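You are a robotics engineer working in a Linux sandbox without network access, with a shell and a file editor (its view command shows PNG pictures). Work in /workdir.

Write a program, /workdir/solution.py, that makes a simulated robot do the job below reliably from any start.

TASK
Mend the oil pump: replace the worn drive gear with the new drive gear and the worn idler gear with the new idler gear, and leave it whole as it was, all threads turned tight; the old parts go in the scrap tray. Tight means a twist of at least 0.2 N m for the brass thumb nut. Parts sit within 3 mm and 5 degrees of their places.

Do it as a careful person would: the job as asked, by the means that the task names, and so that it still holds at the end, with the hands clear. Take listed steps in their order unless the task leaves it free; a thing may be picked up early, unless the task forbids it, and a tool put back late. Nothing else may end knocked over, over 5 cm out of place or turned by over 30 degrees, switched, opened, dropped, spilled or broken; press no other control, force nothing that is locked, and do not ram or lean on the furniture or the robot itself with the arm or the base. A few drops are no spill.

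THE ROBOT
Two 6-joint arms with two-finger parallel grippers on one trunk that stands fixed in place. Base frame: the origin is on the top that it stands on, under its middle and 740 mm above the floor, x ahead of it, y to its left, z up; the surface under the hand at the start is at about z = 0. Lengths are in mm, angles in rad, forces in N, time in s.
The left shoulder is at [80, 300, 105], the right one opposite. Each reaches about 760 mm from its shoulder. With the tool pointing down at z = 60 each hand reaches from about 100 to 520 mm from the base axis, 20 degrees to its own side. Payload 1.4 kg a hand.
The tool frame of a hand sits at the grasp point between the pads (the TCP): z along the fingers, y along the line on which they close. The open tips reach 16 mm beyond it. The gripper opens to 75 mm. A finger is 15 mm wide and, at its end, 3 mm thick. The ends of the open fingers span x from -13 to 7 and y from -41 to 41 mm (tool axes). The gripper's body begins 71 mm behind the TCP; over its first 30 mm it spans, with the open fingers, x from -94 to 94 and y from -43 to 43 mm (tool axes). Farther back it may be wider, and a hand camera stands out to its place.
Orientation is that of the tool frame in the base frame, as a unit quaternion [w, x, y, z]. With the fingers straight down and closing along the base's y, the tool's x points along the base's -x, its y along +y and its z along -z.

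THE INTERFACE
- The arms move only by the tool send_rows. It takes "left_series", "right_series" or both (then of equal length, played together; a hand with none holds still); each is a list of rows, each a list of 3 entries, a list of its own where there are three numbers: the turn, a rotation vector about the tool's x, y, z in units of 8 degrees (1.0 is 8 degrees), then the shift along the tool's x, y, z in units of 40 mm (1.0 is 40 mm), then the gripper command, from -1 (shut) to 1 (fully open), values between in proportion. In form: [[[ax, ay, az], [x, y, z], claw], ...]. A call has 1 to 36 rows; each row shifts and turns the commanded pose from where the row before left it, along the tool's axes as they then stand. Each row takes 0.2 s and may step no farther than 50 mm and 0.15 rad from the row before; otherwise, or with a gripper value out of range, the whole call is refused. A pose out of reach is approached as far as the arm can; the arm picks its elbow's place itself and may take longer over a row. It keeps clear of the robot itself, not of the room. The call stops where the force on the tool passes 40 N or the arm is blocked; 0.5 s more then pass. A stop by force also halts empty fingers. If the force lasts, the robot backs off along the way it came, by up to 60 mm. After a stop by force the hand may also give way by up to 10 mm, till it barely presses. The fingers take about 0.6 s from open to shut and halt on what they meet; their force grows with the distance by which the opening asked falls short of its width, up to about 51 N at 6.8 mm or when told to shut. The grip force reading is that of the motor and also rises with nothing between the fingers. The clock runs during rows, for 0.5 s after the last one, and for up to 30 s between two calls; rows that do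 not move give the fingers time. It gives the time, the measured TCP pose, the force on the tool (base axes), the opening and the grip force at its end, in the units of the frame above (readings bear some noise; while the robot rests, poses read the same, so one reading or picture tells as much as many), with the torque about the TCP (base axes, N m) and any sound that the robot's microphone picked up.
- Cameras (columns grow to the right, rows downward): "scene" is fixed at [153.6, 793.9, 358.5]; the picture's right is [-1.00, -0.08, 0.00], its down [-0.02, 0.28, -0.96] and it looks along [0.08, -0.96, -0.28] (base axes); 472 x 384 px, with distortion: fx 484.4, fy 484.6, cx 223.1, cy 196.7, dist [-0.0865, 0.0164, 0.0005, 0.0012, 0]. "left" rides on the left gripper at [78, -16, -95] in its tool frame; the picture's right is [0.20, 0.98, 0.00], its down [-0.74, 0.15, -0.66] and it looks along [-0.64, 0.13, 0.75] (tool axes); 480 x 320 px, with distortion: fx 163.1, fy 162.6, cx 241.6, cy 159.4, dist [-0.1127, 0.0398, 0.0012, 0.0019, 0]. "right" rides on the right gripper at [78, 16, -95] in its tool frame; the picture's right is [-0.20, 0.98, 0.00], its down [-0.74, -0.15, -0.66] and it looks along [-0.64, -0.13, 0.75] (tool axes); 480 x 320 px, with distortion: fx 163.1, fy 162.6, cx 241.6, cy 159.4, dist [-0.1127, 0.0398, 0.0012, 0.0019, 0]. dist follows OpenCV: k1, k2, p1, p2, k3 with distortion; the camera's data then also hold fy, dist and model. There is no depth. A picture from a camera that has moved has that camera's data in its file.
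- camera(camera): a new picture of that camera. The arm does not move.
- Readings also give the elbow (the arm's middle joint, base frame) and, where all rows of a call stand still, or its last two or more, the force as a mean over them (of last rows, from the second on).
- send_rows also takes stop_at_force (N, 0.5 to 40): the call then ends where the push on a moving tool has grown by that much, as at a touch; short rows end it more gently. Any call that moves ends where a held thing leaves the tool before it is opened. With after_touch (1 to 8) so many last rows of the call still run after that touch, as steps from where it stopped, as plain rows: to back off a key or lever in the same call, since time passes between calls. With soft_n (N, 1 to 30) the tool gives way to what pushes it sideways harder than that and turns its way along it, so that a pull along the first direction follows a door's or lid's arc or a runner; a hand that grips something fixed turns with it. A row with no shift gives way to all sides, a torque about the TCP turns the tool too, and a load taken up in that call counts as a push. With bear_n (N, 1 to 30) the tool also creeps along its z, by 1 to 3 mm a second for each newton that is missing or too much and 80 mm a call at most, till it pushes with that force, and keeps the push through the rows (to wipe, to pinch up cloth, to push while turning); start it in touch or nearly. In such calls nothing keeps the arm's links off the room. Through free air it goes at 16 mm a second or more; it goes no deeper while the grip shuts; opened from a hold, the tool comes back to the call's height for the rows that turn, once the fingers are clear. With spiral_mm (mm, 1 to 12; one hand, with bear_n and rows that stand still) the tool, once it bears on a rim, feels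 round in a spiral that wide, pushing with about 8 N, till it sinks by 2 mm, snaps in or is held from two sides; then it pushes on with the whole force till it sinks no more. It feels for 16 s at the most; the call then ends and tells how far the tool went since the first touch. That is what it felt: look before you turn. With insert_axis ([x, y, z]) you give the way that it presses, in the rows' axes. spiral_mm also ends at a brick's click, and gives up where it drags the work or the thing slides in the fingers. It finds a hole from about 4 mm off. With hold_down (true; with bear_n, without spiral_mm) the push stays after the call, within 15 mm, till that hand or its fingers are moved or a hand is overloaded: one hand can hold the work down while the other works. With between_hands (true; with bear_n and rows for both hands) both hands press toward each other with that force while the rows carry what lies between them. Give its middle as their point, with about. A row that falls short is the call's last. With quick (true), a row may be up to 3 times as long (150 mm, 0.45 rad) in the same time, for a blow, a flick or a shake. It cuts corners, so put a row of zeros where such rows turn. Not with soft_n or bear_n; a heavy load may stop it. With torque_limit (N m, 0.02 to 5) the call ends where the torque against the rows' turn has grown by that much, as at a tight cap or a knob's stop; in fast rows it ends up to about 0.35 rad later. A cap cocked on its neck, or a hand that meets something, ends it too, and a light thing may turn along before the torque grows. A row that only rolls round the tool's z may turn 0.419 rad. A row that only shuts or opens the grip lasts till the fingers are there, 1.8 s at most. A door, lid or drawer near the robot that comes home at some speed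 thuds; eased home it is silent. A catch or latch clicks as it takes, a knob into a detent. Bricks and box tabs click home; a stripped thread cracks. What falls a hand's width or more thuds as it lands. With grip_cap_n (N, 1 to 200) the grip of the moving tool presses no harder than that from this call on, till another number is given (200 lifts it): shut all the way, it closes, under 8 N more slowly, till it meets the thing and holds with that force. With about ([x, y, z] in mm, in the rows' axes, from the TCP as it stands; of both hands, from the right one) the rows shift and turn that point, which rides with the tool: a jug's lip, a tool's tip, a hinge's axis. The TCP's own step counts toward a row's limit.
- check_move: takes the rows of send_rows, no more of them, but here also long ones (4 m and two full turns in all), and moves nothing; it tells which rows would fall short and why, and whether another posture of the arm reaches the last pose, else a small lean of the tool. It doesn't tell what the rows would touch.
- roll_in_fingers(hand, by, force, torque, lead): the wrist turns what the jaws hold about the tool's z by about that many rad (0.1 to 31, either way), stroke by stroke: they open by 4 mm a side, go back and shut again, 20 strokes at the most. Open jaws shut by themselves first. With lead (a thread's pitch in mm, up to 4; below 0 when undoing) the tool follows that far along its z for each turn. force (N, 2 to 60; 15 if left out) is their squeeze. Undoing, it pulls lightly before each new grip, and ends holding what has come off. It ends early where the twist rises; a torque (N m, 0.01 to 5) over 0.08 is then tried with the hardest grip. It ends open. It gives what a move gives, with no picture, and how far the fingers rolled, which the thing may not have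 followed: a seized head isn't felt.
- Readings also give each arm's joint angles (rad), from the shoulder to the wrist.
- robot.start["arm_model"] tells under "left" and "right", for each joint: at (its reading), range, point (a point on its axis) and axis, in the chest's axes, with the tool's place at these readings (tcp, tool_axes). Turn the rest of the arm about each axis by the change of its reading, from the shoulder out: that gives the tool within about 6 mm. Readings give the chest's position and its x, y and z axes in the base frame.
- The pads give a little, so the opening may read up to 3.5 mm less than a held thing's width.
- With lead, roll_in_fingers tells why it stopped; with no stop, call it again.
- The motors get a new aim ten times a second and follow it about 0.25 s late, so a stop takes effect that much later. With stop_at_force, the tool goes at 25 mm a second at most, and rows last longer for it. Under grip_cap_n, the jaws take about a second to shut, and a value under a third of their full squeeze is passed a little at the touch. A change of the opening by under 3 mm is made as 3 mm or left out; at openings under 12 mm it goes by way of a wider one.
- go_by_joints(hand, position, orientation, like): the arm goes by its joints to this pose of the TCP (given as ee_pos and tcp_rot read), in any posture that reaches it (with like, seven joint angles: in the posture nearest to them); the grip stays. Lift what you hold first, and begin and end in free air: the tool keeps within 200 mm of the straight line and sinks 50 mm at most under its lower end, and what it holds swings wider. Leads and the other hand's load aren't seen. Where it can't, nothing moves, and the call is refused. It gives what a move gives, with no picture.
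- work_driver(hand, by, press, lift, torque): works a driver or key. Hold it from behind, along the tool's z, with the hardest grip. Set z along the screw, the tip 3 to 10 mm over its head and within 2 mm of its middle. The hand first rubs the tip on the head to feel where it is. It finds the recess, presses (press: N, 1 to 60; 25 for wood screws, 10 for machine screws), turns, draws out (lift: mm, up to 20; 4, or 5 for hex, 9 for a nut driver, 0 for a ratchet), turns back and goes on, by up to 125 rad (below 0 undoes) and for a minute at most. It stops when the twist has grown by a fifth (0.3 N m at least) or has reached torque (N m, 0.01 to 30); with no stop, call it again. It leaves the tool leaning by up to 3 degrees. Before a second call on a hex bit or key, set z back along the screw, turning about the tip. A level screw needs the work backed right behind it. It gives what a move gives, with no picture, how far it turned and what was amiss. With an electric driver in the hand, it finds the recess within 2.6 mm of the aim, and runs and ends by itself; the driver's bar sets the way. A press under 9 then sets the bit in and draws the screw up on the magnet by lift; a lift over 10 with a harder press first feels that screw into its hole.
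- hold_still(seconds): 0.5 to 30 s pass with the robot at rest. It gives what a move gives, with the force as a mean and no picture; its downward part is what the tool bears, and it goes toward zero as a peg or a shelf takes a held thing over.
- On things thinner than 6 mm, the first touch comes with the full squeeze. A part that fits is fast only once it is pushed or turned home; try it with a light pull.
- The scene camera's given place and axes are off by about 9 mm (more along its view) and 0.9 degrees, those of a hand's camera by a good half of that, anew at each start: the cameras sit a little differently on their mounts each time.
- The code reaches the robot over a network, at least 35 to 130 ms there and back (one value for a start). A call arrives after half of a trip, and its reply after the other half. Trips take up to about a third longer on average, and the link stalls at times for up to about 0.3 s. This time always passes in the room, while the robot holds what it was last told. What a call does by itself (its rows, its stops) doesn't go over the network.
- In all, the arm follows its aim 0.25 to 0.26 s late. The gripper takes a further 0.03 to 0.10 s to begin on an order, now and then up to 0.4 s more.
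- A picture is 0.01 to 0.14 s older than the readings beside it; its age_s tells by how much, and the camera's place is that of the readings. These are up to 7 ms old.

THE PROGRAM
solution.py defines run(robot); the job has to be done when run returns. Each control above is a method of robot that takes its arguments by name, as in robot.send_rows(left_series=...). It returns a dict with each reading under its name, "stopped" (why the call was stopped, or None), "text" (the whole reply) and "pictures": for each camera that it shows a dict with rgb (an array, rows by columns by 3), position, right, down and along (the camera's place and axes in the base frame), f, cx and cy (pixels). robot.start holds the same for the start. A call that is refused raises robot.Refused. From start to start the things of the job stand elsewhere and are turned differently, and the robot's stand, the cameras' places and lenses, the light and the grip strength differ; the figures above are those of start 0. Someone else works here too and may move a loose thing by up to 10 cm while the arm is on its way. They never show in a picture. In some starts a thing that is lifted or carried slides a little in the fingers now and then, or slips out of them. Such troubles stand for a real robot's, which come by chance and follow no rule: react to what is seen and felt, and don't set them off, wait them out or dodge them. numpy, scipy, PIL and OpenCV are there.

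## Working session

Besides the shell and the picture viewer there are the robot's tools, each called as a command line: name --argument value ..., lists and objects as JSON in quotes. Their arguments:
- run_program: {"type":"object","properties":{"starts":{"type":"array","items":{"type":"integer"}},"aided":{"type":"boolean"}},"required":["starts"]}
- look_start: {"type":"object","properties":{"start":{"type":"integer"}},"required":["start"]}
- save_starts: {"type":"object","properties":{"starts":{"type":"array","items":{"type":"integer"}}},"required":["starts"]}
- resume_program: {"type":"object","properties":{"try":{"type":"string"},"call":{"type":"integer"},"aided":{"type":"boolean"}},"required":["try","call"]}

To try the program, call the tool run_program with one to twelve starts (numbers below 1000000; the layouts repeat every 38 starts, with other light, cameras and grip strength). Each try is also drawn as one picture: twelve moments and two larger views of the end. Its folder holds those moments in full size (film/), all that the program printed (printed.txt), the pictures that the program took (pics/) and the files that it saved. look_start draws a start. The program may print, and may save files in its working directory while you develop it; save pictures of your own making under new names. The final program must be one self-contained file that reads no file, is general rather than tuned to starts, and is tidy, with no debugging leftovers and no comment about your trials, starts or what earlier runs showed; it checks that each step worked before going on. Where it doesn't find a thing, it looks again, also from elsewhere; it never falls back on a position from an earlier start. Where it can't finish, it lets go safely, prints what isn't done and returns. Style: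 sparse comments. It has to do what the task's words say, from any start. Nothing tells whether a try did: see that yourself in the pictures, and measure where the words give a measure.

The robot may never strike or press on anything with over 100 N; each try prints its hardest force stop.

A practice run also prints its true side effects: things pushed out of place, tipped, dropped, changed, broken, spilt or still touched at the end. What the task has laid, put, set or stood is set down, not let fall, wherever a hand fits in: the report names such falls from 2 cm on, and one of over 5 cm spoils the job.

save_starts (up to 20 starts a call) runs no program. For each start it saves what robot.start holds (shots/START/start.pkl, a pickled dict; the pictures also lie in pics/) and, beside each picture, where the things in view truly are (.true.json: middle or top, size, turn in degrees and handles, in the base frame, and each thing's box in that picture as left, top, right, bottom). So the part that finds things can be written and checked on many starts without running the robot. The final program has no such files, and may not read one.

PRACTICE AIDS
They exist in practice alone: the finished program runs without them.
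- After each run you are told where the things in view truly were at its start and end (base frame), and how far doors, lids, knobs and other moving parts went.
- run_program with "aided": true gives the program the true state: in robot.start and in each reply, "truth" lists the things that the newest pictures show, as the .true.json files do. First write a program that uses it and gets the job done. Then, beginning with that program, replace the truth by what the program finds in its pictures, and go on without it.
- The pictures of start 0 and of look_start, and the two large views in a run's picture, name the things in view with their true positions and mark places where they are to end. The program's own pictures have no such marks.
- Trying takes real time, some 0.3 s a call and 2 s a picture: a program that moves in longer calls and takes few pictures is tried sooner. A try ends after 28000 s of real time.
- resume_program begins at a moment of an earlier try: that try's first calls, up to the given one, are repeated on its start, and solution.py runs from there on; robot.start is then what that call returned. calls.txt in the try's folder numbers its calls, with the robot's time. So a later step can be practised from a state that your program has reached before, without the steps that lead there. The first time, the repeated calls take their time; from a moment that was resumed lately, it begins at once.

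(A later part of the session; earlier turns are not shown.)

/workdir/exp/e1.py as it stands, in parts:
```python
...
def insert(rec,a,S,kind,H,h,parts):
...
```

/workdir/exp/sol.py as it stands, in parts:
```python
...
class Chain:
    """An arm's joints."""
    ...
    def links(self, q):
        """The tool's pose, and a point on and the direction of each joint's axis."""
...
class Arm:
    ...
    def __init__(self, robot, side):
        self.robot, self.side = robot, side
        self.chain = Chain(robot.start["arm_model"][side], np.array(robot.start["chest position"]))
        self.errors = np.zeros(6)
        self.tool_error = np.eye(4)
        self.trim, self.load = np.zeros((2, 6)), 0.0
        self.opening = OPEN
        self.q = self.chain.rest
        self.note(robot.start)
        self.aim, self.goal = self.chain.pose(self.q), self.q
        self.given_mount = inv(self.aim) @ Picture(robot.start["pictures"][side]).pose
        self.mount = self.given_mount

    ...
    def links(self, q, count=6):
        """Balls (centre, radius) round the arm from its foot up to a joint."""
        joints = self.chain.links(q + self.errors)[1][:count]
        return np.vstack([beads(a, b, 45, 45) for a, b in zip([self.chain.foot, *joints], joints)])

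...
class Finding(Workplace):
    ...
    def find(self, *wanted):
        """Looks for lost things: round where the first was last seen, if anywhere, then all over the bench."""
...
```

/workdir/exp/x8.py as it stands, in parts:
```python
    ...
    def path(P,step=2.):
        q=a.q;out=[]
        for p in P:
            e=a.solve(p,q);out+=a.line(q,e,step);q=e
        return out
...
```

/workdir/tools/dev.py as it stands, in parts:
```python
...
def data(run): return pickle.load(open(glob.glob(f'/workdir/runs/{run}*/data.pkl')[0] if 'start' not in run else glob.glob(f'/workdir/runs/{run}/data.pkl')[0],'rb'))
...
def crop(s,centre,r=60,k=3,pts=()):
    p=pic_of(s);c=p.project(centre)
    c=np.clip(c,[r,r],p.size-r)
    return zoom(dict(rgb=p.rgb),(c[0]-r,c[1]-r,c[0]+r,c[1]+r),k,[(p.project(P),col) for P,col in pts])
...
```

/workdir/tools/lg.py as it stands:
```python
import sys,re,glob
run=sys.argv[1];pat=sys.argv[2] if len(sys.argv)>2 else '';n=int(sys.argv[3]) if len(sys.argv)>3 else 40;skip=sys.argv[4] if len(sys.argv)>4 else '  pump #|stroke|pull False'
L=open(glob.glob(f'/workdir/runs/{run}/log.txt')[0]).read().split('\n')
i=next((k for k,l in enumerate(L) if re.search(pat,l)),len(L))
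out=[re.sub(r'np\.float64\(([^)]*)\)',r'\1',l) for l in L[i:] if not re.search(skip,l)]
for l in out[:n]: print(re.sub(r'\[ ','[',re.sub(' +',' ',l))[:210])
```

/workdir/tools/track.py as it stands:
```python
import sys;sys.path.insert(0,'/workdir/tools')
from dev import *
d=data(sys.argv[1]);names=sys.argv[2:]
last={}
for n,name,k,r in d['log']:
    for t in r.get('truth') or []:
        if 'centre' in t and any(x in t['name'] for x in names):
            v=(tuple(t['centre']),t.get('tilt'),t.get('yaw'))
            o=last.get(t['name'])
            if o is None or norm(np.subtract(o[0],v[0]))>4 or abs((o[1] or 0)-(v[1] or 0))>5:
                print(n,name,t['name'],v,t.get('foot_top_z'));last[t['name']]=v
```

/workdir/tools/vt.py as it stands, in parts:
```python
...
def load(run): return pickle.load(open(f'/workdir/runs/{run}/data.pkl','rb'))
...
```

run_program --starts '[13,14,7,11,16,28]' --aided true

```text
start 13: the program ran to its end; ended at 1573 s after 743 calls; force stops 0; side effects: none; picture: runs/037_start13/film.png
truly, at the start (base frame, mm): new drive gear middle [383.0, 80.0, 34.0], turned 116.0 degrees; new idler gear middle [230.0, 274.0, 25.0], turned -100.0 degrees; pump cover middle [270.0, -100.0, 79.0], turned -90.0 degrees; brass thumb nut middle [270.0, -38.0, 95.0], turned -90.0 degrees; brass thumb nut middle [270.0, -162.0, 95.0], turned -90.0 degrees; worn drive gear middle [270.0, -84.0, 69.0], turned -90.0 degrees; scrap tray top [245.0, -361.0, 4.0], turned -73.0 degrees; scrap tray middle [245.0, -361.0, 15.0], turned -73.0 degrees; leaflet middle [557.0, -110.0, 133.0], turned -100.0 degrees
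truly, at the end (base frame, mm): new drive gear middle [270.0, -84.0, 69.0], turned 54.0 degrees; new idler gear middle [270.0, -116.0, 60.0], turned -34.0 degrees; pump cover middle [271.0, -101.0, 79.0], turned -90.0 degrees; brass thumb nut middle [270.0, -38.0, 95.0], turned -37.0 degrees; brass thumb nut middle [270.0, -162.0, 95.0], turned 59.0 degrees; worn drive gear middle [224.0, -338.0, 38.0], turned -147.0 degrees; worn idler gear middle [278.0, -386.0, 29.0], turned -6.0 degrees; scrap tray top [245.0, -361.0, 4.0], turned -73.0 degrees; scrap tray middle [245.0, -361.0, 15.0], turned -73.0 degrees; exhaust valve box middle [10.0, -500.0, 14.0], turned -96.0 degrees
Trying to scrap the worn drive gear: the worn drive gear is not where it was
Trying to fit the new idler gear: the new idler gear slipped out
Trying to fit the new idler gear: the new idler gear slipped out
The pump is mended.
sim 1573.5 calls 743 pics 190 cpu 187

start 14: the program ran to its end; ended at 1110 s after 540 calls; force stops 0; side effects: none; picture: runs/037_start14/film.png
truly, at the start (base frame, mm): new idler gear middle [325.0, 70.0, 25.0], turned 60.0 degrees; pump cover middle [220.0, 0.0, 79.0], turned -90.0 degrees; brass thumb nut middle [220.0, 62.0, 95.0], turned -90.0 degrees; brass thumb nut middle [220.0, -62.0, 95.0], turned -90.0 degrees; worn drive gear middle [220.0, 16.0, 69.0], turned -90.0 degrees; scrap tray middle [240.0, -258.0, 15.0], turned -78.0 degrees; leaflet middle [543.0, 87.0, 133.0], turned -86.0 degrees
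truly, at the end (base frame, mm): new drive gear middle [220.0, 16.0, 69.0], turned 126.0 degrees; pump cover middle [220.0, 0.0, 79.0], turned -90.0 degrees; brass thumb nut middle [220.0, 62.0, 95.0], turned 26.0 degrees; brass thumb nut middle [220.0, -62.0, 95.0], turned 25.0 degrees; worn drive gear middle [231.0, -291.0, 38.0], turned -136.0 degrees; worn idler gear middle [254.0, -226.0, 29.0], turned -142.0 degrees; scrap tray top [240.0, -259.0, 4.0], turned -78.0 degrees; scrap tray middle [240.0, -259.0, 15.0], turned -78.0 degrees; exhaust valve box middle [-40.0, -400.0, 14.0], turned -96.0 degrees
Trying to scrap the worn drive gear: the worn drive gear is not where it was
Trying to fit the new idler gear: the new idler gear is not where it was
The pump is mended.
sim 1110.5 calls 540 pics 124 cpu 79

start 7: the program ran to its end; ended at 1134 s after 570 calls; force stops 0; side effects: none; picture: runs/037_start7/film.png
truly, at the start (base frame, mm): new drive gear middle [324.0, 87.0, 34.0], turned 92.0 degrees; new idler gear middle [97.0, 18.0, 25.0], turned 107.0 degrees; pump cover middle [170.0, -100.0, 79.0], turned -90.0 degrees; brass thumb nut middle [170.0, -38.0, 95.0], turned -90.0 degrees; brass thumb nut middle [170.0, -162.0, 95.0], turned -90.0 degrees; scrap tray top [255.0, -353.0, 4.0], turned -115.0 degrees; scrap tray middle [255.0, -353.0, 15.0], turned -115.0 degrees; leaflet middle [518.0, 8.0, 133.0], turned -98.0 degrees
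truly, at the end (base frame, mm): pump cover middle [170.0, -100.0, 79.0], turned -90.0 degrees; brass thumb nut middle [300.0, -197.0, 8.0], turned -110.0 degrees; brass thumb nut middle [335.0, -124.0, 8.0], turned -57.0 degrees; worn drive gear middle [256.0, -320.0, 38.0], turned 171.0 degrees; worn idler gear middle [261.0, -390.0, 29.0], turned 170.0 degrees; scrap tray top [255.0, -353.0, 4.0], turned -115.0 degrees; scrap tray middle [255.0, -353.0, 15.0], turned -115.0 degrees; exhaust valve box middle [-90.0, -500.0, 14.0], turned -96.0 degrees
Trying to scrap the worn drive gear: the worn drive gear is not where it was
Trying to screw a thumb nut tight: the thumb nut slipped out
Trying to screw a thumb nut tight: the thumb nut is not where it was
Trying to screw a thumb nut tight: the thumb nut is not where it was
Trying to screw a thumb nut tight: the thumb nut is not where it was
Trying to screw a thumb nut tight: the thumb nut is not where it was
Trying to screw a thumb nut tight: the thumb nut is not where it was
Not done: screw a thumb nut tight; screw a thumb nut tight; see that the pump is whole
sim 1134.1 calls 570 pics 148 cpu 114

start 11: the program ran to its end; ended at 2273 s after 1078 calls; force stops 0; side effects: none; picture: runs/037_start11/film.png
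truly, at the start (base frame, mm): new drive gear middle [411.0, 233.0, 34.0], turned -154.0 degrees; new idler gear middle [420.0, 66.0, 25.0], turned -89.0 degrees; pump cover middle [320.0, -150.0, 79.0], turned -90.0 degrees; brass thumb nut middle [320.0, -88.0, 95.0], turned -90.0 degrees; brass thumb nut middle [320.0, -212.0, 95.0], turned -90.0 degrees; worn drive gear middle [320.0, -134.0, 69.0], turned -90.0 degrees; scrap tray top [263.0, -376.0, 4.0], turned -97.0 degrees; scrap tray middle [263.0, -376.0, 15.0], turned -97.0 degrees; leaflet middle [624.0, -23.0, 133.0], turned -72.0 degrees; exhaust valve box middle [60.0, -550.0, 14.0], turned -96.0 degrees
truly, at the end (base frame, mm): new drive gear middle [320.0, -134.0, 69.0], turned 126.0 degrees; pump cover middle [320.0, -150.0, 79.0], turned -90.0 degrees; brass thumb nut middle [320.0, -88.0, 95.0], turned 18.0 degrees; brass thumb nut middle [192.0, -209.0, 8.0], turned -46.0 degrees; worn drive gear middle [252.0, -347.0, 38.0], turned 166.0 degrees; worn idler gear middle [278.0, -409.0, 29.0], turned -54.0 degrees; scrap tray top [263.0, -376.0, 4.0], turned -97.0 degrees; scrap tray middle [263.0, -376.0, 15.0], turned -97.0 degrees; exhaust valve box middle [60.0, -550.0, 14.0], turned -96.0 degrees
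Trying to unscrew a thumb nut: the thumb nut slipped out
Trying to take the cover off: the cover slipped out
Trying to scrap the worn drive gear: the worn drive gear is not where it was
Trying to put the cover on: the cover is not where it was
Trying to put the cover on: the cover does not go on
Trying to screw a thumb nut tight: the thumb nut is not where it was
Trying to screw a thumb nut tight: cannot bring the fingers round the thumb nut
Trying to screw a thumb nut tight: the thumb nut is not where it was
Trying to screw a thumb nut tight: the thumb nut is not where it was
Trying to screw a thumb nut tight: the thumb nut is not where it was
Trying to screw a thumb nut tight: the thumb nut is not where it was
Not done: screw a thumb nut tight; see that the pump is whole
sim 2273.0 calls 1078 pics 282 cpu 317

start 16: the program ran to its end; ended at 879 s after 456 calls; force stops 0; side effects: none; picture: runs/037_start16/film.png
truly, at the start (base frame, mm): new drive gear middle [231.0, -183.0, 34.0], turned 75.0 degrees; pump cover middle [320.0, -150.0, 79.0], turned -90.0 degrees; brass thumb nut middle [320.0, -212.0, 95.0], turned -90.0 degrees; worn drive gear middle [320.0, -134.0, 69.0], turned -90.0 degrees; scrap tray top [275.0, -388.0, 4.0], turned -115.0 degrees; leaflet middle [576.0, -206.0, 133.0], turned -98.0 degrees; scrap tray middle [275.0, -388.0, 15.0], turned -115.0 degrees; exhaust valve box middle [60.0, -550.0, 14.0], turned -96.0 degrees
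truly, at the end (base frame, mm): new drive gear middle [320.0, -134.0, 69.0], turned 126.0 degrees; new idler gear middle [320.0, -166.0, 60.0], turned 107.0 degrees; pump cover middle [321.0, -150.0, 79.0], turned -90.0 degrees; brass thumb nut middle [320.0, -88.0, 95.0], turned 5.0 degrees; brass thumb nut middle [320.0, -212.0, 95.0], turned 5.0 degrees; worn drive gear middle [249.0, -411.0, 38.0], turned 150.0 degrees; worn idler gear middle [306.0, -370.0, 29.0], turned 3.0 degrees; scrap tray top [275.0, -388.0, 4.0], turned -115.0 degrees; scrap tray middle [275.0, -388.0, 15.0], turned -115.0 degrees; exhaust valve box middle [60.0, -550.0, 14.0], turned -96.0 degrees; leaflet middle [576.0, -206.0, 133.0], turned -98.0 degrees
Trying to scrap the worn drive gear: the worn drive gear is not where it was
The pump is mended.
sim 879.1 calls 456 pics 101 cpu 29

start 28: the program ran to its end; ended at 453 s after 224 calls; force stops 0; side effects: none; picture: runs/037_start28/film.png
truly, at the start (base frame, mm): new drive gear middle [253.0, 264.0, 34.0], turned -112.0 degrees; new idler gear middle [213.0, 7.0, 25.0], turned 55.0 degrees; pump cover middle [120.0, -100.0, 79.0], turned -90.0 degrees; brass thumb nut middle [120.0, -38.0, 95.0], turned -90.0 degrees; brass thumb nut middle [120.0, -162.0, 95.0], turned -90.0 degrees; worn drive gear middle [120.0, -84.0, 69.0], turned -90.0 degrees; scrap tray top [211.0, -373.0, 4.0], turned -88.0 degrees; scrap tray middle [211.0, -373.0, 15.0], turned -88.0 degrees; leaflet middle [418.0, -66.0, 133.0], turned -83.0 degrees
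truly, at the end (base frame, mm): new drive gear middle [253.0, 264.0, 34.0], turned -112.0 degrees; new idler gear middle [213.0, 7.0, 25.0], turned 55.0 degrees; pump cover middle [235.0, -164.0, 18.0], turned -146.0 degrees; brass thumb nut middle [246.0, -196.0, 8.0], turned -126.0 degrees; brass thumb nut middle [299.0, -172.0, 8.0], turned -31.0 degrees; worn drive gear middle [193.0, -347.0, 38.0], turned 116.0 degrees; worn idler gear middle [120.0, -116.0, 60.0], turned -72.0 degrees; scrap tray middle [211.0, -373.0, 15.0], turned -88.0 degrees; leaflet middle [421.0, -65.0, 133.0], turned -83.0 degrees; exhaust valve box middle [-140.0, -500.0, 14.0], turned -96.0 degrees
Trying to take the cover off: the cover slipped out
Trying to scrap the worn drive gear: the worn drive gear is not where it was
Traceback (most recent call last):
  File "/workdir/exp/harness.py", line 34, in run
    try: f(rec)
         ~^^^^^
  File "solution.py", line 5, in run
    def run(rec): go(rec)
                  ~~^^^^^
  File "/workdir/exp/dbg.py", line 104, in go
    t=time.process_time();j.work();print('sim',rec.last['time_s'],'calls',rec.n,'pics',len(rec.shots),'cpu',round(time.process_time()-t))
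                          ~~~~~~^^
  File "/workdir/exp/sol.py", line 1820, in work
    while steps and self.attempt(*steps[0]):
                    ~~~~~~~~~~~~^^^^^^^^^^^
  File "/workdir/exp/dbg.py", line 22, in f
    t=time.time();r=o(*a,**k)
                    ~^^^^^^^^
  File "/workdir/exp/sol.py", line 1830, in attempt
    step(thing)
    ~~~~^^^^^^^
  File "/workdir/exp/sol.py", line 2063, in scrap
    self.find(gear)
    ~~~~~~~~~^^^^^^
  File "/workdir/exp/dbg.py", line 22, in f
    t=time.time();r=o(*a,**k)
                    ~^^^^^^^^
  File "/workdir/exp/sol.py", line 1494, in find
    self.search(wanted, self.look_at(last, 4, 150, aside), last)
    ~~~~~~~~~~~^^^^^^^^^^^^^^^^^^^^^^^^^^^^^^^^^^^^^^^^^^^^^^^^^
  File "/workdir/exp/sol.py", line 1528, in search
    score = self.promise(first, shots)
  File "/workdir/exp/sol.py", line 1519, in promise
    hue = 1 - in_all(shots, z, colour, housing) if thing.hue is grey else in_all(shots, z, thing.hue, housing)
                                                                          ~~~~~~^^^^^^^^^^^^^^^^^^^^^^^^^^^^^^
  File "/workdir/exp/sol.py", line 1091, in in_all
    return np.fmin.reduce(from_above(*sources))
           ~~~~~~~~~~~~~~^^^^^^^^^^^^^^^^^^^^^^
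ValueError: zero-size array to reduction operation fmin which has no identity
```

```bash
cd /workdir; grep -h "sight #.*worn" runs/037_*/log.txt | sed 's/  */ /g' | cut -c1-150; grep -h "inspect" runs/037_*/log.txt | sed 's/  */ /g'; python3 tools/lg.py 037_start7 "nut slipped" 32
```

```text
[512 1173] sight #156 worn drive gear 0.11 [ 250.7 -347.6 2.3 -0.7 0.3 -104.5] d [0. 0. 0.] T[252.0, -348.0] z4.0 y166.0 t0
[556 1249] sight #170 worn idler gear 0.68 [ 277.6 -410.1 3.7 -0.7 0.5 18.1] d [-0.4 -0.3 0.1] T[278.0, -409.0] z4.0 y-54.0 t0
[233 508] sight #58 worn drive gear 0.13 [ 224.6 -335.2 2. -0.5 -0.1 -56.4] d [0. 0. 0.] T[224.0, -338.0] z4.0 y-147.0 t0
[279 596] sight #72 worn idler gear 0.58 [ 278.4 -384.6 5.4 -1. 0.2 67.3] d [ 1.2 -0.9 0.1] T[278.0, -386.0] z4.0 y-6.0 t0
[232 508] sight #58 worn drive gear 0.13 [ 220.5 -294.9 1.2 -0.3 -0.1 -42.9] d [0. 0. 0.] T[231.0, -291.0] z4.0 y-136.0 t0
[278 592] sight #72 worn idler gear 0.66 [ 247.6 -228.5 0.9 -0.7 -0.3 -70.6] d [ 0.8 -0.7 -0.1] T[254.0, -226.0] z4.0 y-142.0 t0
[198 399] sight #49 worn drive gear 0.14 [ 250.7 -410.8 2.6 -0.6 0.4 -119.1] d [0. 0. 0.] T[249.0, -411.0] z4.0 y150.0 t0
[242 471] sight #63 worn idler gear 0.63 [ 307.8 -368.7 4.2 -0.5 -0.1 76.1] d [ 0.2 -0.2 0.4] T[306.0, -370.0] z4.0 y3.0 t0
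[222 450] sight #54 worn drive gear 0.13 [ 205.1 -347.8 1.8 -0.7 -0.2 -153. ] d [0. 0. 0.] T[193.0, -347.0] z4.0 y116.0 t0
[232 498] sight #58 worn drive gear 0.06 [ 242.1 -327.4 2. -0.4 0.2 -99.9] d [0. 0. 0.] T[256.0, -320.0] z4.0 y171.0 t0
[276 576] sight #72 worn idler gear 0.62 [ 245.7 -398.2 3.5 -1.1 0.6 -118.7] d [-0.3 0.6 1. ] T[261.0, -390.0] z4.0 y170.0 t0
[740 1565] inspect 0.74 1275 [ 0.1 -0.2 0.1 0.1 0.1 0.1]
[740 1565] inspect 0.85 202 [-0.5 -0.1 -0.3 0.1 0.1 -0. ]
[740 1565] inspect 0.96 272 [-0.4 0.5 -0.2 0. -0.2 -0. ]
[537 1101] inspect 0.82 1328 [ 0.1 -0.2 0. -0.2 0.1 0.1]
[537 1101] inspect 0.84 247 [-0.3 -0.1 -0.3 0.1 -0.1 0. ]
[537 1101] inspect 0.87 277 [-0.3 0.2 -0.1 -0. 0. 0. ]
[453 873] inspect 0.72 1311 [ 0.2 0.1 0.1 0.1 0.2 -0.1]
[453 873] inspect 0.91 217 [-0.1 -0.4 -0.3 0.2 0.1 -0. ]
[453 873] inspect 0.86 284 [-0.3 0.4 -0.3 -0. -0.1 0. ]
[383 725] PRINT Trying to screw a thumb nut tight: the thumb nut slipped out
[406 768] judge #104 thumb nut [288. -204. 0.] 2 0.2s spare 0.19 [0.72 0.7 0.66] [291. -206. 6.] tilt 179 [0.39 0. 0.39 0. ]
[406 768] FOUND [('thumb nut', array([291., -206., 6.]), 179, 'NoneType', 'T[300.0, -197.0] z0.0 y-110.0 t0')]
[406 768] choose thumb nut None 3.2s
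[406 768] choose thumb nut None 3.1s
[406 768] choose thumb nut ('left', 4.71, 0.8, (12.5, 27.0, 52.0)) 4.7s
[410 792] sight #105 thumb nut 0.53 [285.8 -207.1 26.7 -1. 0.6 117.2] d [-5.2 -0.9 11. ] T[300.0, -197.0] z0.0 y-110.0 t0
[413 794] sight #106 thumb nut 0.53 [283.5 -207.5 26.8 -1. 0.6 119. ] d [-2.2 -0.5 0.1] T[300.0, -197.0] z0.0 y-110.0 t0
[417 799] sight #107 thumb nut 0.26 [283.5 -207.5 26.8 -1. 0.6 119. ] d [0. 0. 0.] T[300.0, -197.0] z0.0 y-110.0 t0
[417 799] PRINT Trying to screw a thumb nut tight: the thumb nut is not where it was
[441 852] judge #114 thumb nut [288. -204. 0.] 2 0.2s spare 0.20 [0.7 0.69 0.71] [290. -205. 6.] tilt 179 [0.36 0. 0.36 0. ]
[441 852] FOUND [('thumb nut', array([290., -205., 6.]), 179, 'NoneType', 'T[300.0, -197.0] z0.0 y-110.0 t0')]
[441 852] choose thumb nut None 3.1s
[441 852] choose thumb nut None 3.3s
[441 852] choose thumb nut ('right', 0.39, 0.8, (12.5, 27.0, 52.0)) 4.3s
[444 870] sight #115 thumb nut 0.54 [292.7 -202. 19. -1. 0.3 146.2] d [2.2 3.4 2.6] T[300.0, -197.0] z0.0 y-110.0 t0
[447 873] sight #116 thumb nut 0.59 [292.4 -202.2 18.8 -1. 0.3 145.4] d [-0.3 -0.2 -0.2] T[300.0, -197.0] z0.0 y-110.0 t0
[453 881] sight #117 thumb nut 0.41 [292.4 -202.2 18.8 -1. 0.3 145.4] d [0. 0. 0.] T[300.0, -197.0] z0.0 y-110.0 t0
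[453 881] PRINT Trying to screw a thumb nut tight: the thumb nut is not where it was
[476 924] judge #124 thumb nut [288. -204. 0.] 2 0.2s spare 0.24 [0.75 0.75 0.72] [291. -206. 5.] tilt 179 [0.38 0. 0.38 0. ]
[476 924] FOUND [('thumb nut', array([291., -206., 5.]), 179, 'NoneType', 'T[300.0, -197.0] z0.0 y-110.0 t0')]
[476 924] choose thumb nut None 3.2s
[476 924] choose thumb nut None 3.3s
[476 924] choose thumb nut ('left', 4.71, 0.8, (12.5, 27.0, 52.0)) 4.2s
[480 948] sight #125 thumb nut 0.54 [285.6 -208.4 26.1 -0.9 -0.1 -172.6] d [-5.9 -2.2 11.4] T[300.0, -197.0] z0.0 y-110.0 t0
[483 950] sight #126 thumb nut 0.56 [283.7 -208.2 26.5 -1. -0. -176.1] d [-1.9 0.2 0.4] T[300.0, -197.0] z0.0 y-110.0 t0
[493 963] sight #127 thumb nut 0.30 [283.7 -208.2 26.5 -1. -0. -176.1] d [0. 0. 0.] T[300.0, -197.0] z0.0 y-110.0 t0
[493 963] PRINT Trying to screw a thumb nut tight: the thumb nut is not where it was
[517 1016] judge #134 thumb nut [288. -204. 0.] 2 0.2s spare 0.22 [0.73 0.73 0.69] [291. -206. 5.] tilt 180 [0.4 0. 0.4 0. ]
[517 1016] FOUND [('thumb nut', array([291., -206., 5.]), 180, 'NoneType', 'T[300.0, -197.0] z0.0 y-110.0 t0')]
[517 1016] choose thumb nut None 3.1s
[517 1016] choose thumb nut None 3.1s
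```

```bash
cd /workdir && cat > tools/t1.py <<'E'
from dev import *
d=data('037_start7');S=d['shots']
ims=[]
for i in (102,103,104,105,106,107,116,117):
    ims.append(crop(S[i],np.array([291,-206,8.]),36,4))
cv2.imwrite('/workdir/view/a.png',np.vstack([np.hstack(ims[:4]),np.hstack(ims[4:])])[...,::-1])
E
python3 tools/t1.py; python3 tools/track.py 037_start7 nut | tail -8
```

```text
567 camera brass thumb nut ((300.0, -197.0, 8.0), 0, -110.0) [0.0, 16.0]
567 camera brass thumb nut ((335.0, -124.0, 8.0), 0, -57.0) [0.0, 16.0]
568 send_rows brass thumb nut ((300.0, -197.0, 8.0), 0, -110.0) [0.0, 16.0]
568 send_rows brass thumb nut ((335.0, -124.0, 8.0), 0, -57.0) [0.0, 16.0]
569 send_rows brass thumb nut ((300.0, -197.0, 8.0), 0, -110.0) [0.0, 16.0]
569 send_rows brass thumb nut ((335.0, -124.0, 8.0), 0, -57.0) [0.0, 16.0]
570 send_rows brass thumb nut ((300.0, -197.0, 8.0), 0, -110.0) [0.0, 16.0]
570 send_rows brass thumb nut ((335.0, -124.0, 8.0), 0, -57.0) [0.0, 16.0]
```

View /workdir/view/a.png

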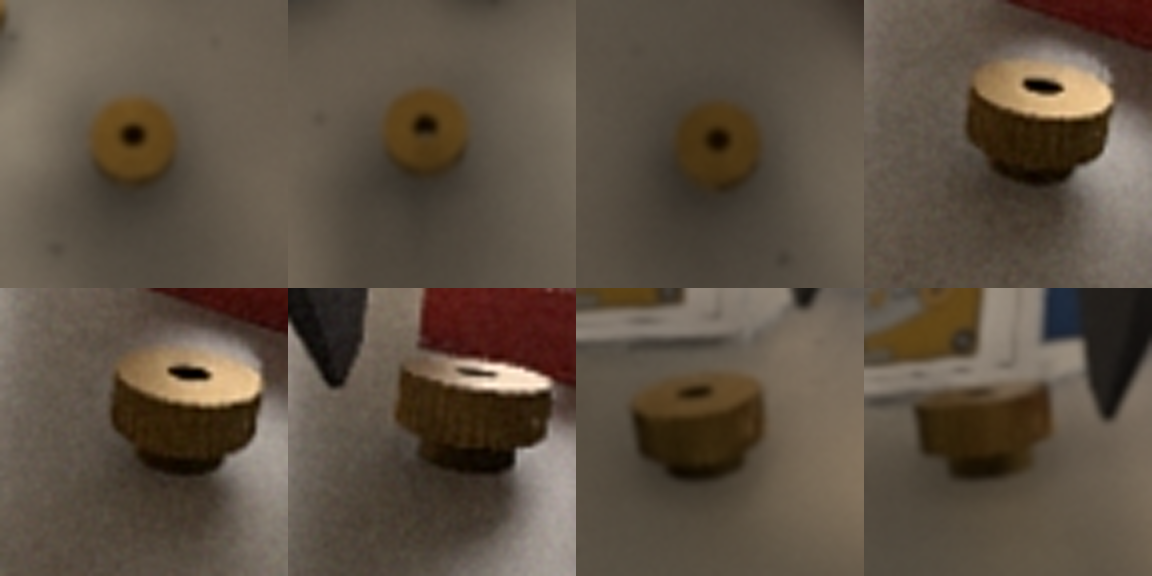

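```bash
cd /workdir && python3 tools/lg.py 037_start11 "nut slipped" 62 "  pump #|stroke|pull False|choose .* None| held #"
```

```text
[326 796] PRINT Trying to unscrew a thumb nut: the thumb nut slipped out
[349 837] judge #101 thumb nut [160. -120. 0.] 2 0.2s spare 0.13 [0.64 0.64 0.6 ] [193. -133. 14.] tilt 176 [0.36 0. 0.36 0. ]
[359 860] judge #104 thumb nut [360. -108. 8.] 2 0.2s spare -0.70 [0.27 0. 0.18] [391. -133. 16.] tilt 1 [0.05 -0.08 0.05 -0.08]
[359 860] judge #104 thumb nut [360. -108. 8.] 11 2.3s spare -0.65 [0.47 0.02 0.42] [395. -121. 20.] tilt 27 [0.07 -0.15 0.07 -0.15]
[369 889] judge #107 thumb nut [288. -108. 8.] 2 0.2s spare -0.85 [0. 0. 0.] [314. -120. 22.] tilt 0 [0. 0. 0. 0.]
[369 889] judge #107 thumb nut [288. -108. 8.] 11 2.7s spare -0.63 [0.53 0.43 0.26] [289. -120. 18.] tilt 120 [0.03 0.12 0.03 0.12]
[378 911] judge #110 thumb nut [284. -124. 8.] 2 0.1s spare -0.35 [0.14 0.08 0.23] [286. -100. 12.] tilt 1 [0. -0.48 0. -0.48]
[378 911] judge #110 thumb nut [284. -124. 8.] 11 2.3s spare -0.07 [0.51 0.52 0.55] [281. -132. 16.] tilt 58 [0.13 -0.1 0.13 -0.1 ]
[387 927] judge #113 thumb nut [288. -180. 8.] 2 0.2s spare -0.66 [0.17 0.2 0. ] [321. -201. 15.] tilt 0 [-0.01 0.03 -0.01 0.03]
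[387 927] judge #113 thumb nut [288. -180. 8.] 11 2.5s spare -0.49 [0.66 0.5 0.07] [283. -167. 18.] tilt 48 [0.09 -0.03 0.09 -0.03]
[424 1010] judge #128 thumb nut [360. -184. 8.] 2 0.2s spare -0.42 [0.08 0.06 0.31] [355. -218. 22.] tilt 0 [0. -0.13 0. -0.13]
[424 1010] judge #128 thumb nut [360. -184. 8.] 11 2.2s spare -0.25 [0.37 0. 0.73] [360. -173. 27.] tilt 90 [0.02 -0.14 0.02 -0.14]
[433 1030] judge #131 thumb nut [296. -208. 8.] 2 0.2s spare -0.12 [0.4 0.35 0.38] [284. -226. 9.] tilt 1 [0. -0.37 0. -0.37]
[433 1030] judge #131 thumb nut [296. -208. 8.] 11 2.2s spare -0.23 [0.44 0.22 0.43] [285. -229. 9.] tilt 166 [0.09 0. 0.09 0. ]
[454 1078] judge #138 thumb nut [160. -120. 0.] 2 0.2s spare 0.30 [0.83 0.81 0.77] [162. -121. 9.] tilt 179 [0.86 0. 0.86 0. ]
[454 1078] FOUND [('thumb nut', array([162., -121., 9.]), 179, 'NoneType', 'T[158.0, -125.0] z0.0 y-4.0 t180')]
[454 1078] STEP take the cover off
[454 1078] choose cover ('right', 0.0, 0.0, (11.5, 54.0, 70.0)) 0.8s
[463 1091] closed cover 53.4 [0.1 0.8 2. ]
[465 1094] put right (array([208. , -572. , 0. , -0. , -0. , -125.6]), 0)
[467 1099] STOP right [345.4 -410.6 151. 0.6 -1.5 -156.4] [-0.6 -0.3 -0.8] [-0.07, -0.01, -0.01] right joints allow a turn about the tool's z of: [2.793, -1.396] | stopped in row 17 (right hand): the held thing
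[468 1099] PRINT Trying to take the cover off: the cover slipped out
[491 1142] judge #149 cover [392. -380. 0.] 1 1.5s spare 0.11 [0.48 0.57 0.25] [374. -381. 19.] tilt 8 [0. 0. 0. 0.]
[491 1142] FOUND [('cover', array([374., -381., 19.]), 8, 'NoneType', 'T[369.0, -387.0] z-3.0 y-159.0 t16')]
[491 1142] STEP scrap the worn drive gear
[491 1142] choose worn drive gear ('right', 1.57, 0.0, (45.7, 11.0, 27.0)) 0.6s
[500 1155] closed worn drive gear 11.0 [-0.3 0.1 -0.8]
[504 1163] sight #154 scrap tray 0.90 [263. -378.2 -6.3 0.5 0.1 82.9] d [-3.6 -4.4 -0.2] T[263.0, -376.0] z0.0 y-97.0 t0
[504 1163] put right (array([248.9, -346.2, -2.3, 0. , 0. , -104.4]), 0)
[508 1169] let go [251.1 -347. 1.6 -0.7 0. -104.5] [2. 0.7 15.6]
[512 1173] sight #156 worn drive gear 0.11 [250.7 -347.6 2.3 -0.7 0.3 -104.5] d [0. 0. 0.] T[252.0, -348.0] z4.0 y166.0 t0
[512 1173] PRINT Trying to scrap the worn drive gear: the worn drive gear is not where it was
[535 1219] judge #163 worn drive gear [252. -352. 4.] 1 0.4s spare 0.46 [0.7 0.63 0.68] [251. -349. 22.] tilt 2 [1.07 0.35 0.43 0.35]
[535 1219] FOUND [('worn drive gear', array([251., -349., 22.]), 2, 'Thing', 'T[252.0, -348.0] z4.0 y166.0 t0')]
[535 1219] STEP scrap the worn idler gear
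[535 1219] choose worn idler gear ('right', 5.5, 0.0, (45.7, 11.0, 27.0)) 1.0s
[544 1232] closed worn idler gear 10.8 [0.1 0.2 -0.3]
[548 1239] sight #168 scrap tray 0.97 [262. -375.6 -5.7 0.7 0.2 83.4] d [-1. 2.5 0.7] T[263.0, -376.0] z0.0 y-97.0 t0
[548 1239] put right (array([276.5, -407.5, -1.8, 0. , 0. , 18.2]), 0)
[552 1245] let go [278.3 -409. 2.5 -0.7 0.4 18.1] [1.1 -1.5 14. ]
[556 1249] sight #170 worn idler gear 0.68 [277.6 -410.1 3.7 -0.7 0.5 18.1] d [-0.4 -0.3 0.1] T[278.0, -409.0] z4.0 y-54.0 t0
[556 1249] STEP fit the new drive gear
[556 1249] choose new drive gear ('left', 0.0, 0.4, (45.7, 11.0, 52.0)) 2.1s
[560 1258] sight #171 new drive gear 0.53 [411.7 237.5 -3.8 -0.8 -0.7 25.5] d [-0.3 0.2 0.6] T[411.0, 233.0] z0.0 y-154.0 t0
[563 1261] sight #172 new drive gear 0.50 [411.7 235.9 -4.2 -0.8 -0.8 25.2] d [0. -1.7 -0.4] T[411.0, 233.0] z0.0 y-154.0 t0
[569 1268] sight #173 new drive gear 0.58 [411.4 234.9 -4.2 -0.7 -0.8 25.5] d [-0.3 -1. -0. ] T[411.0, 233.0] z0.0 y-154.0 t0
[570 1270] closed new drive gear 11.0 [-0.6 -1.3 -0.3]
[572 1272] sort False [array([0.81, -0.53, -0.28, -0.39]), array([-0.18, 0.08, 0.42, 0.09])]
[585 1291] press [0.1 -6.6 25.7 0. 6. -53.8] [2.8 -3.1 0.4]
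[586 1292] press [-0.1 -0.4 21.7 0.3 5.9 -54.1] [1.9 -4.6 -0.3]
[587 1296] press [-2.4 -0.4 12.9 0.7 -0. -53.8] [-3.3 5.1 -4.2]
[588 1298] press [-1.9 -1.2 1.5 0.3 0.2 -54.1] [2. -2.5 -0.1]
[590 1298] let go [322.9 -133.1 35.2 0.4 0.2 -54.8] [-1.4 0.6 -2.2]
[593 1302] STEP fit the new idler gear
[593 1302] choose new idler gear ('right', 0.39, 0.4, (45.7, 11.0, 52.0)) 1.2s
[597 1318] sight #179 new idler gear 0.49 [427. 67.9 5.6 -0.5 -0.4 17.3] d [5. 0.1 7.2] T[420.0, 66.0] z0.0 y-89.0 t0
[600 1320] sight #180 new idler gear 0.54 [427. 68.3 5.1 -0.5 -0.6 17.5] d [-0. 0.4 -0.5] T[420.0, 66.0] z0.0 y-89.0 t0
[604 1325] sight #181 new idler gear 0.54 [426.1 68.8 5.6 -0.5 -0.7 17.8] d [-0.9 0.5 0.4] T[420.0, 66.0] z0.0 y-89.0 t0
[605 1326] closed new idler gear 10.8 [1.1 0.7 0.4]
[607 1329] sort False [array([0.81, -0.53, -0.28, -0.39]), array([-0.63, -0.57, 0.52, -0.22])]
[618 1344] press [0.8 4.8 22. 0. -5.9 72.3] [0.3 -0.5 3.4]
[619 1346] press [-0.7 1. 21.8 0. -6.6 72.9] [2.6 1.5 0.5]
```

```bash
cd /workdir && python3 tools/lg.py 037_start11 "STEP put the cover on" 100 "  pump #|stroke|pull False|choose .* None| held #|judge.*spare -" | cut -c1-170 | awk 'NR<=75'
```

```text
[626 1354] STEP put the cover on
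[626 1354] choose cover ('right', 0.0, 0.0, (11.5, 54.0, 75.0)) 0.2s
[629 1360] sight #187 cover 0.30 [372.4 -381.1 8.8 7.7 -2. -63.5] d [0. 0. 0.] T[369.0, -387.0] z-3.0 y-159.0 t16
[629 1360] PRINT Trying to put the cover on: the cover is not where it was
[652 1404] judge #194 cover [392. -384. 0.] 1 1.3s spare 0.12 [0.46 0.6 0.28] [373. -384. 19.] tilt 7 [0. 0. 0. 0.]
[652 1404] FOUND [('cover', array([373., -384., 19.]), 7, 'NoneType', 'T[369.0, -387.0] z-3.0 y-159.0 t16')]
[652 1404] choose cover ('right', 0.0, 0.0, (11.5, 54.0, 75.0)) 0.3s
[655 1410] sight #195 cover 0.41 [370.9 -386.9 9. 7.1 -1.7 -67.7] d [-0.5 -3.6 -0.4] T[369.0, -387.0] z-3.0 y-159.0 t16
[658 1412] sight #196 cover 0.43 [370.8 -387.5 9.3 7.2 -1.9 -69.6] d [-0.1 -0.6 0.3] T[369.0, -387.0] z-3.0 y-159.0 t16
[660 1414] sight #197 cover 0.35 [370.3 -387.1 9.3 7.3 -1.7 -68.9] d [-0.4 0.4 -0. ] T[369.0, -387.0] z-3.0 y-159.0 t16
[661 1416] closed cover 53.6 [0.2 -0.3 0.4]
[672 1433] press [0.4 -0.2 19.4 -0. 0.1 0. ] [-0.2 0.3 -0.4]
[673 1435] press [0.2 0.4 4.4 -0.1 -0.4 0.1] [0.9 1.8 13.4]
[678 1442] press [1.1 0.4 21.4 -0.1 -0. -0.1] [-1.2 0. -0.9]
[679 1445] press [0.7 0.4 4.8 -0.2 -0.3 -0.2] [0.5 0.5 12.4]
[684 1452] press [0.8 0.1 20.7 0.1 0. -0.2] [-1.2 0.7 0.6]
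[685 1454] press [0.2 1.4 4.7 -0. -0.2 0.1] [0.2 0.8 14.4]
[698 1471] press [1.2 -0.9 20.7 -0.1 0. -0.2] [-0.4 0.3 -0.2]
[699 1474] press [0.5 0.6 4.7 0.1 -0.3 -0. ] [0.8 -0.1 13.5]
[712 1491] press [0.2 0.3 19.7 0.1 -0. 0.3] [-0.7 -0.7 -0.2]
[713 1493] press [0.8 -0.9 4.7 -0.2 0.1 -0.9] [1.3 1.2 13.9]
[722 1505] press [0.6 -0.4 20.2 0. -0.2 -0.2] [-0.7 0.1 -0.1]
[723 1508] press [-0.3 0.4 5. -0.3 -0.1 0.4] [1.8 2.7 13.8]
[724 1508] PRINT Trying to put the cover on: the cover does not go on
[724 1508] put right (array([370.3, -387.1, 9.3, 7.3, -1.7, -68.9]), 8)
[728 1518] let go [370.5 -387.3 13.8 6.8 -1.7 -69.1] [0.5 -0.8 11.2]
[732 1522] sight #207 cover 0.45 [372.4 -388.8 15.3 6.9 -1.4 -68.3] d [1.7 -1.3 0.5] T[373.0, -388.0] z-3.0 y-158.0 t16
[732 1522] choose cover ('right', 0.0, 0.0, (11.5, 54.0, 75.0)) 0.3s
[735 1525] sight #208 cover 0.50 [370.1 -388.7 16.9 7. -1.4 -68.8] d [-2.2 0.1 1.6] T[373.0, -388.0] z-3.0 y-158.0 t16
[738 1528] sight #209 cover 0.46 [370.6 -389.1 17.2 7.1 -1.4 -68.7] d [0.4 -0.4 0.4] T[373.0, -388.0] z-3.0 y-158.0 t16
[740 1530] sight #210 cover 0.46 [370. -388.4 16.5 7.1 -1.4 -68.6] d [-0.6 0.6 -0.7] T[373.0, -388.0] z-3.0 y-158.0 t16
[741 1532] closed cover 53.6 [0. 0. 0.4]
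[752 1548] press [0.7 0.1 20.5 -0.3 -0.1 -0.1] [1.3 -0.1 -0.3]
[753 1550] press [0. 0.4 -1.3 0. -0.3 0.2] [0.5 1.4 9.6]
[754 1551] let go [322.7 -149.2 68.7 -0.1 -0.2 -0.2] [-0.9 0. -0.8]
[757 1555] STEP screw a thumb nut tight
[757 1555] choose thumb nut ('right', 0.0, 0.0, (12.5, 27.0, 52.0)) 0.6s
[760 1562] sight #214 thumb nut 0.96 [193.4 -134.8 -2. 0.1 -0.6 -90. ] d [1.4 -1.5 -0.9] T[190.0, -137.0] z0.0 y-114.0 t0
[763 1564] sight #215 thumb nut 0.95 [192.8 -134.3 -1.7 0.1 -0.6 -90.1] d [-0.7 0.5 0.3] T[190.0, -137.0] z0.0 y-114.0 t0
[765 1566] sight #216 thumb nut 0.93 [192.4 -134.4 -0.8 0.1 -0.6 -90.1] d [-0.4 -0.1 0.8] T[190.0, -137.0] z0.0 y-114.0 t0
[766 1568] closed thumb nut 26.5 [0.3 0.2 -1.1]
[775 1582] press [0.2 0.3 6.1 -0.1 -0. 52.6] [-1. 3.7 4.2]
[777 1589] press [-0.7 -1.7 4.5 -0.2 0.3 -153.1] [-2.4 0. -9.3]
[803 1672] tighten True [0.04, -0.04, 0.05, -0.04, 0.43, -0.42, 0.29, 0.61, 0.03, -0.03]
[803 1672] STEP screw a thumb nut tight
[803 1672] choose thumb nut ('right', 0.39, 0.8, (12.5, 27.0, 52.0)) 2.9s
[806 1688] sight #220 thumb nut 0.78 [161.6 -118.9 17.9 -0.9 -0.5 -126.4] d [-0.2 2.1 -1.2] T[158.0, -125.0] z0.0 y-4.0 t180
[809 1690] sight #221 thumb nut 0.73 [161.4 -119.6 17.7 -0.9 -0.4 -133.5] d [-0.2 -0.6 -0.2] T[158.0, -125.0] z0.0 y-4.0 t180
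[811 1692] sight #222 thumb nut 0.69 [161.4 -120.2 17.7 -0.9 -0.3 -139.9] d [0. -0.7 0.1] T[158.0, -125.0] z0.0 y-4.0 t180
[812 1694] closed thumb nut 26.2 [6.3 -0.8 6.9]
[814 1697] put right (array([141.4, -80.7, 14.7, -53.8, -18.9, -138.1]), 95)
[818 1706] let go [138.2 -78.8 15.8 -54. -18.5 -139.2] [2. 0.5 6.1]
[842 1752] judge #231 thumb nut [136. -80. 0.] 11 2.2s spare 0.12 [0.68 0.81 0.68] [135. -82. 16.] tilt 90 [0.36 -0.04 0.36 -0.04]
[842 1752] FOUND [('thumb nut', array([135., -82., 16.]), 90, 'NoneType', 'T[134.0, -85.0] z-3.0 y-72.0 t90')]
[842 1752] choose thumb nut ('right', 0.0, 0.6, (12.5, 27.0, 52.0)) 13.0s
[845 1775] sight #232 thumb nut 0.96 [145.7 -76.3 16.3 -54.8 -16.7 -163.3] d [0.7 2.4 0.3] T[134.0, -85.0] z-3.0 y-72.0 t90
[848 1778] sight #233 thumb nut 0.88 [145.8 -76.6 16.4 -54.8 -16.7 -163.2] d [0.1 -0.4 0. ] T[134.0, -85.0] z-3.0 y-72.0 t90
[854 1785] sight #234 thumb nut 0.88 [145.3 -77. 16.6 -54.8 -16.6 -163.4] d [-0.5 -0.4 0.3] T[134.0, -85.0] z-3.0 y-72.0 t90
[855 1786] closed thumb nut 26.9 [-0.2 -0. -1.1]
[857 1789] put right (array([194.7, -208.5, 2.8, 7.5, -20.1, -69.6]), 22)
[861 1800] let go [196.9 -209.7 2.2 7.3 -19.4 -68.7] [-2.2 2.2 7.2]
[886 1849] judge #243 thumb nut [196. -208. 0.] 2 0.2s spare 0.20 [0.67 0.7 0.72] [195. -211. 6.] tilt 180 [0.4 0. 0.4 0. ]
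[886 1849] FOUND [('thumb nut', array([195., -211., 6.]), 180, 'NoneType', 'T[192.0, -209.0] z0.0 y-46.0 t0')]
[886 1849] choose thumb nut ('left', 5.11, 0.8, (12.5, 27.0, 52.0)) 2.9s
[890 1875] sight #244 thumb nut 0.46 [195.2 -210.7 16. -0.2 -0.1 -145.6] d [0. 0. 0.] T[192.0, -209.0] z0.0 y-46.0 t0
[890 1875] PRINT Trying to screw a thumb nut tight: the thumb nut is not where it was
[915 1926] judge #251 thumb nut [196. -208. 0.] 2 0.2s spare 0.20 [0.72 0.67 0.7 ] [195. -210. 7.] tilt 179 [0.36 0. 0.36 0. ]
[915 1926] FOUND [('thumb nut', array([195., -210., 7.]), 179, 'NoneType', 'T[192.0, -209.0] z0.0 y-46.0 t0')]
[915 1926] choose thumb nut ('left', 5.89, 0.8, (12.5, 27.0, 52.0)) 3.1s
[919 1953] sight #252 thumb nut 0.48 [195.4 -209.3 28. -0.4 -0.1 -150.8] d [0.4 0.6 10.8] T[192.0, -209.0] z0.0 y-46.0 t0
[922 1955] sight #253 thumb nut 0.56 [194.3 -209.7 27.7 -0.4 -0.2 -136.5] d [-1.1 -0.4 -0.3] T[192.0, -209.0] z0.0 y-46.0 t0
[924 1957] STOP left [191.2 -207.4 51.1 38. -15.7 -22.4] [0.3 1.3 -0.8] [0.07, 0.04, 0.01] left hand out of reach, approached as far as the arm can: row 1 (row 1: the arm
[926 1958] STOP left [191.8 -207.9 49.1 38.1 -15.8 -22.9] [-0.8 0.8 -0.2] [0.02, -0.02, -0.03] left hand out of reach, approached as far as the arm can: row 1 (row 1: the
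[928 1960] STOP left [191.8 -208.2 47.2 38.1 -16. -23.3] [-0.5 0.1 -0.8] [0.03, 0.02, -0.02] left hand out of reach, approached as far as the arm can: row 1 (row 1: the a
[930 1961] STOP left [191.8 -208.3 47.2 38.1 -15.9 -23.3] [0.3 -0.6 -0.4] [0.02, 0.01, -0.02] left hand out of reach, approached as far as the arm can: row 1 (row 1: the 
```

```bash
cd /workdir && grep -n "held #" runs/037_start11/log.txt | sed -n '/\[66[0-9] /,/\[75[0-9] /p' | sed 's/  */ /g;s/\[ /[/g' | cut -c1-200 | sed -n '1,4p;9,13p'; grep -m1 "out of reach" runs/037_start11/log.txt | cut -c1-400; python3 - <<'E'
import pickle,sys
sys.path.insert(0,'/workdir/tools')
from dev import *
d=data('037_start11')
for n,name,k,r in d['log']:
    if 'out of reach' in r.get('text',''):
        print(n,[l for l in r['text'].split('\n') if 'reach' in l][0][:420],r['left_joint angles']);break
E
python3 tools/track.py 037_start28 leaflet cover | awk '{k=$3$4$5$6$7$8$9$10; if(k!=p[$3]) print; p[$3]=k}' | head -20
```

```text
214:[663 1419] held #198 0.37 0.54 0.26 0.55 [2. -1.4 15.6] d [2.7 -1.4 -3.3 -0.2 7.1 0.3] at [371.5 -389.2 46.5 13.4 0.7 -68.9] w 53.6 T[372.0, -388.0] z31.0 y-159.0 t16
216:[665 1424] held #199 0.53 0.74 0.42 0.38 [5.8 0. 11.3] d [3.8 1.4 -4.3 -1.3 1.7 1.3] at [321.8 -150.4 129.3 1.4 0.9 -1.3] w 53.6 T[319.0, -151.0] z128.0 y-91.0 t3
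218:[668 1427] held #200 0.74 [5.9 0.2 11.2] d [0.1 0.1 -0.1 -0.4 0.1 0. ] at [322.8 -148.7 113.2 0.6 -0. -0.3] w 53.6 T[320.0, -149.0] z113.0 y-90.0 t1
222:[676 1438] held #201 0.74 [5.9 0.2 11.2] d [-0. 0. -0. -0.2 -0. 0. ] at [323. -149.5 114.4 0. -0.4 -0.6] w 53.6 T[320.0, -150.0] z115.0 y-90.0 t0
243:[726 1514] held #206 0.77 [5.8 0.2 11.3] d [-0. -0. 0. 0.2 -0.1 -0.1] at [368.6 -386. 45.1 7.3 -1.7 -69. ] w 53.6 T[370.0, -387.0] z37.0 y-158.0 t8
251:[743 1534] held #211 0.44 0.45 0.34 0.77 [0.1 0.1 19.2] d [1. 0.1 0.3 -1.7 8.4 0.3] at [371. -389.1 51.4 15. 0.2 -68.8] w 53.6 T[375.0, -388.0] z33.0 y-158.0 t15
253:[745 1539] held #212 0.27 0.70 0.32 0.39 [1. 0.1 25.7] d [0.9 0. 6.5 0.8 0.1 -0.3] at [324.4 -147.5 119.2 -1. -0.5 -0.2] w 53.1 T[321.0, -148.0] z119.0 y-90.0 t2
255:[748 1542] held #213 0.71 [0.9 0. 25.7] d [-0.1 -0.1 0.1 0.2 -0. -0. ] at [323. -147.7 112.4 -0.1 -0.4 -0.3] w 53.1 T[320.0, -148.0] z113.0 y-90.0 t1
268:[768 1570] held #217 0.90 [-0.2 -0.1 18.4] d [0.4 -0.2 0. -0. 0. -0. ] at [192.9 -135. 35.6 0.1 -0.6 -90.1] w 26.5 T[191.0, -137.0] z36.0 y-114.0 t0
[924 1957]    STOP left [ 191.2 -207.4   51.1   38.   -15.7  -22.4] [ 0.3  1.3 -0.8] [0.07, 0.04, 0.01] left hand out of reach, approached as far as the arm can: row 1 (row 1: the arm would meet the robot's body; short by 11.0 mm and 0.017 rad) | left joints allow a turn about the tool's z of: [0.175, 0.0]
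923 left hand out of reach, approached as far as the arm can: row 1 (row 1: the arm would meet the robot's body; short by 11.0 mm and 0.017 rad) [1.464, 0.712, 0.0, 1.222, 0.74, 2.236, 0.909]
1 send_rows pump cover ((120.0, -100.0, 79.0), 0, -90.0) [69.0, 88.0]
1 send_rows leaflet ((418.0, -66.0, 133.0), 0, -83.0) [0.0, 265.0]
172 send_rows pump cover ((120.0, -100.0, 112.0), 0, -90.0) [103.0, 122.0]
174 send_rows pump cover ((237.0, -166.0, 19.0), 23, -143.0) [-1.0, 39.0]
```

```bash
cd /workdir && cat > tools/t1.py <<'E'
from dev import *
import os
st=pickle.load(open(glob.glob('/workdir/shots/*/start.pkl')[0],'rb'))
ch={s:Chain(st['arm_model'][s],np.array(st['chest position'])) for s in SIDES}
def pts(side,q):
    pose,J,_=ch[side].links(q);return np.vstack([J,pose[:3,3]])
for f in sorted(glob.glob('/workdir/runs/03[1-7]*/data.pkl')):
    d=pickle.load(open(f,'rb'));last=None;best=(1e9,)
    for n,name,k,r in d['log']:
        if name!='send_rows': continue
        side='left' if 'left_series' in k else 'right'
        q=np.array(r[side+'_joint angles'])[JOINTS];P=pts(side,q)
        L=np.vstack([np.linspace(a,b,20) for a,b in zip(P[1:],P[2:])]);i=norm(L[:,:2],axis=1).argmin()
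        if 'out of reach' in r['text']:
            why=[l for l in r['text'].split('\n') if 'out of reach' in l][0];why=why[why.find('('):][:95]
            if last is None or n>last+12: print(f.split('/')[-2],n,side,why,'nearest',L[i].round(0),i//20,'tcp',P[-1].round(0))
            last=n
        else: best=min(best,(norm(L[i,:2]),tuple(L[i].round(0)),i//20))
    if best[0]<110: print('   free',f.split('/')[-2],round(best[0]),np.array(best[1]),best[2])
E
python3 tools/t1.py
```

```text
031_start0 705 right (row 1: the arm can't take that pose from this posture; short by 0.0 mm and 0.052 rad) nearest [ 113. -278.  362.] 1 tcp [ 270. -160.  109.]
   free 031_start15 102 [100.  20. 284.] 2
   free 032_start12 85 [ 78. -33. 275.] 2
   free 032_start3 90 [ 86.  26. 273.] 2
   free 033_start12 87 [ 82. -29. 275.] 2
   free 033_start27 99 [ 81.  57. 271.] 2
033_start3 762 right (row 27: the arm would meet the other arm; short by 10.0 mm and 0.017 rad) nearest [ 86.  -6. 334.] 1 tcp [ 97. 142. 131.]
033_start3 878 left (row 8: the arm would meet the robot's body; short by 6.0 mm and 0.017 rad) nearest [100. 197. 114.] 4 tcp [100. 197. 114.]
   free 033_start3 81 [ 81.  -2. 349.] 1
   free 034_start12 76 [  4. -76. 293.] 2
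   free 034_start3 56 [ 25.  50. 224.] 2
   free 034_start4 104 [103.  15. 327.] 1
   free 035_start12 91 [ 88. -24. 274.] 2
037_start11 923 left (row 1: the arm would meet the robot's body; short by 11.0 mm and 0.017 rad) nearest [ 92.   4. 292.] 1 tcp [ 191. -210.   60.]
   free 037_start11 90 [ 90.   5. 296.] 1
   free 037_start13 85 [ 13.  84. 221.] 2
   free 037_start28 92 [ 91. -11. 330.] 2
   free 037_start7 86 [ 82.  26. 103.] 4
```

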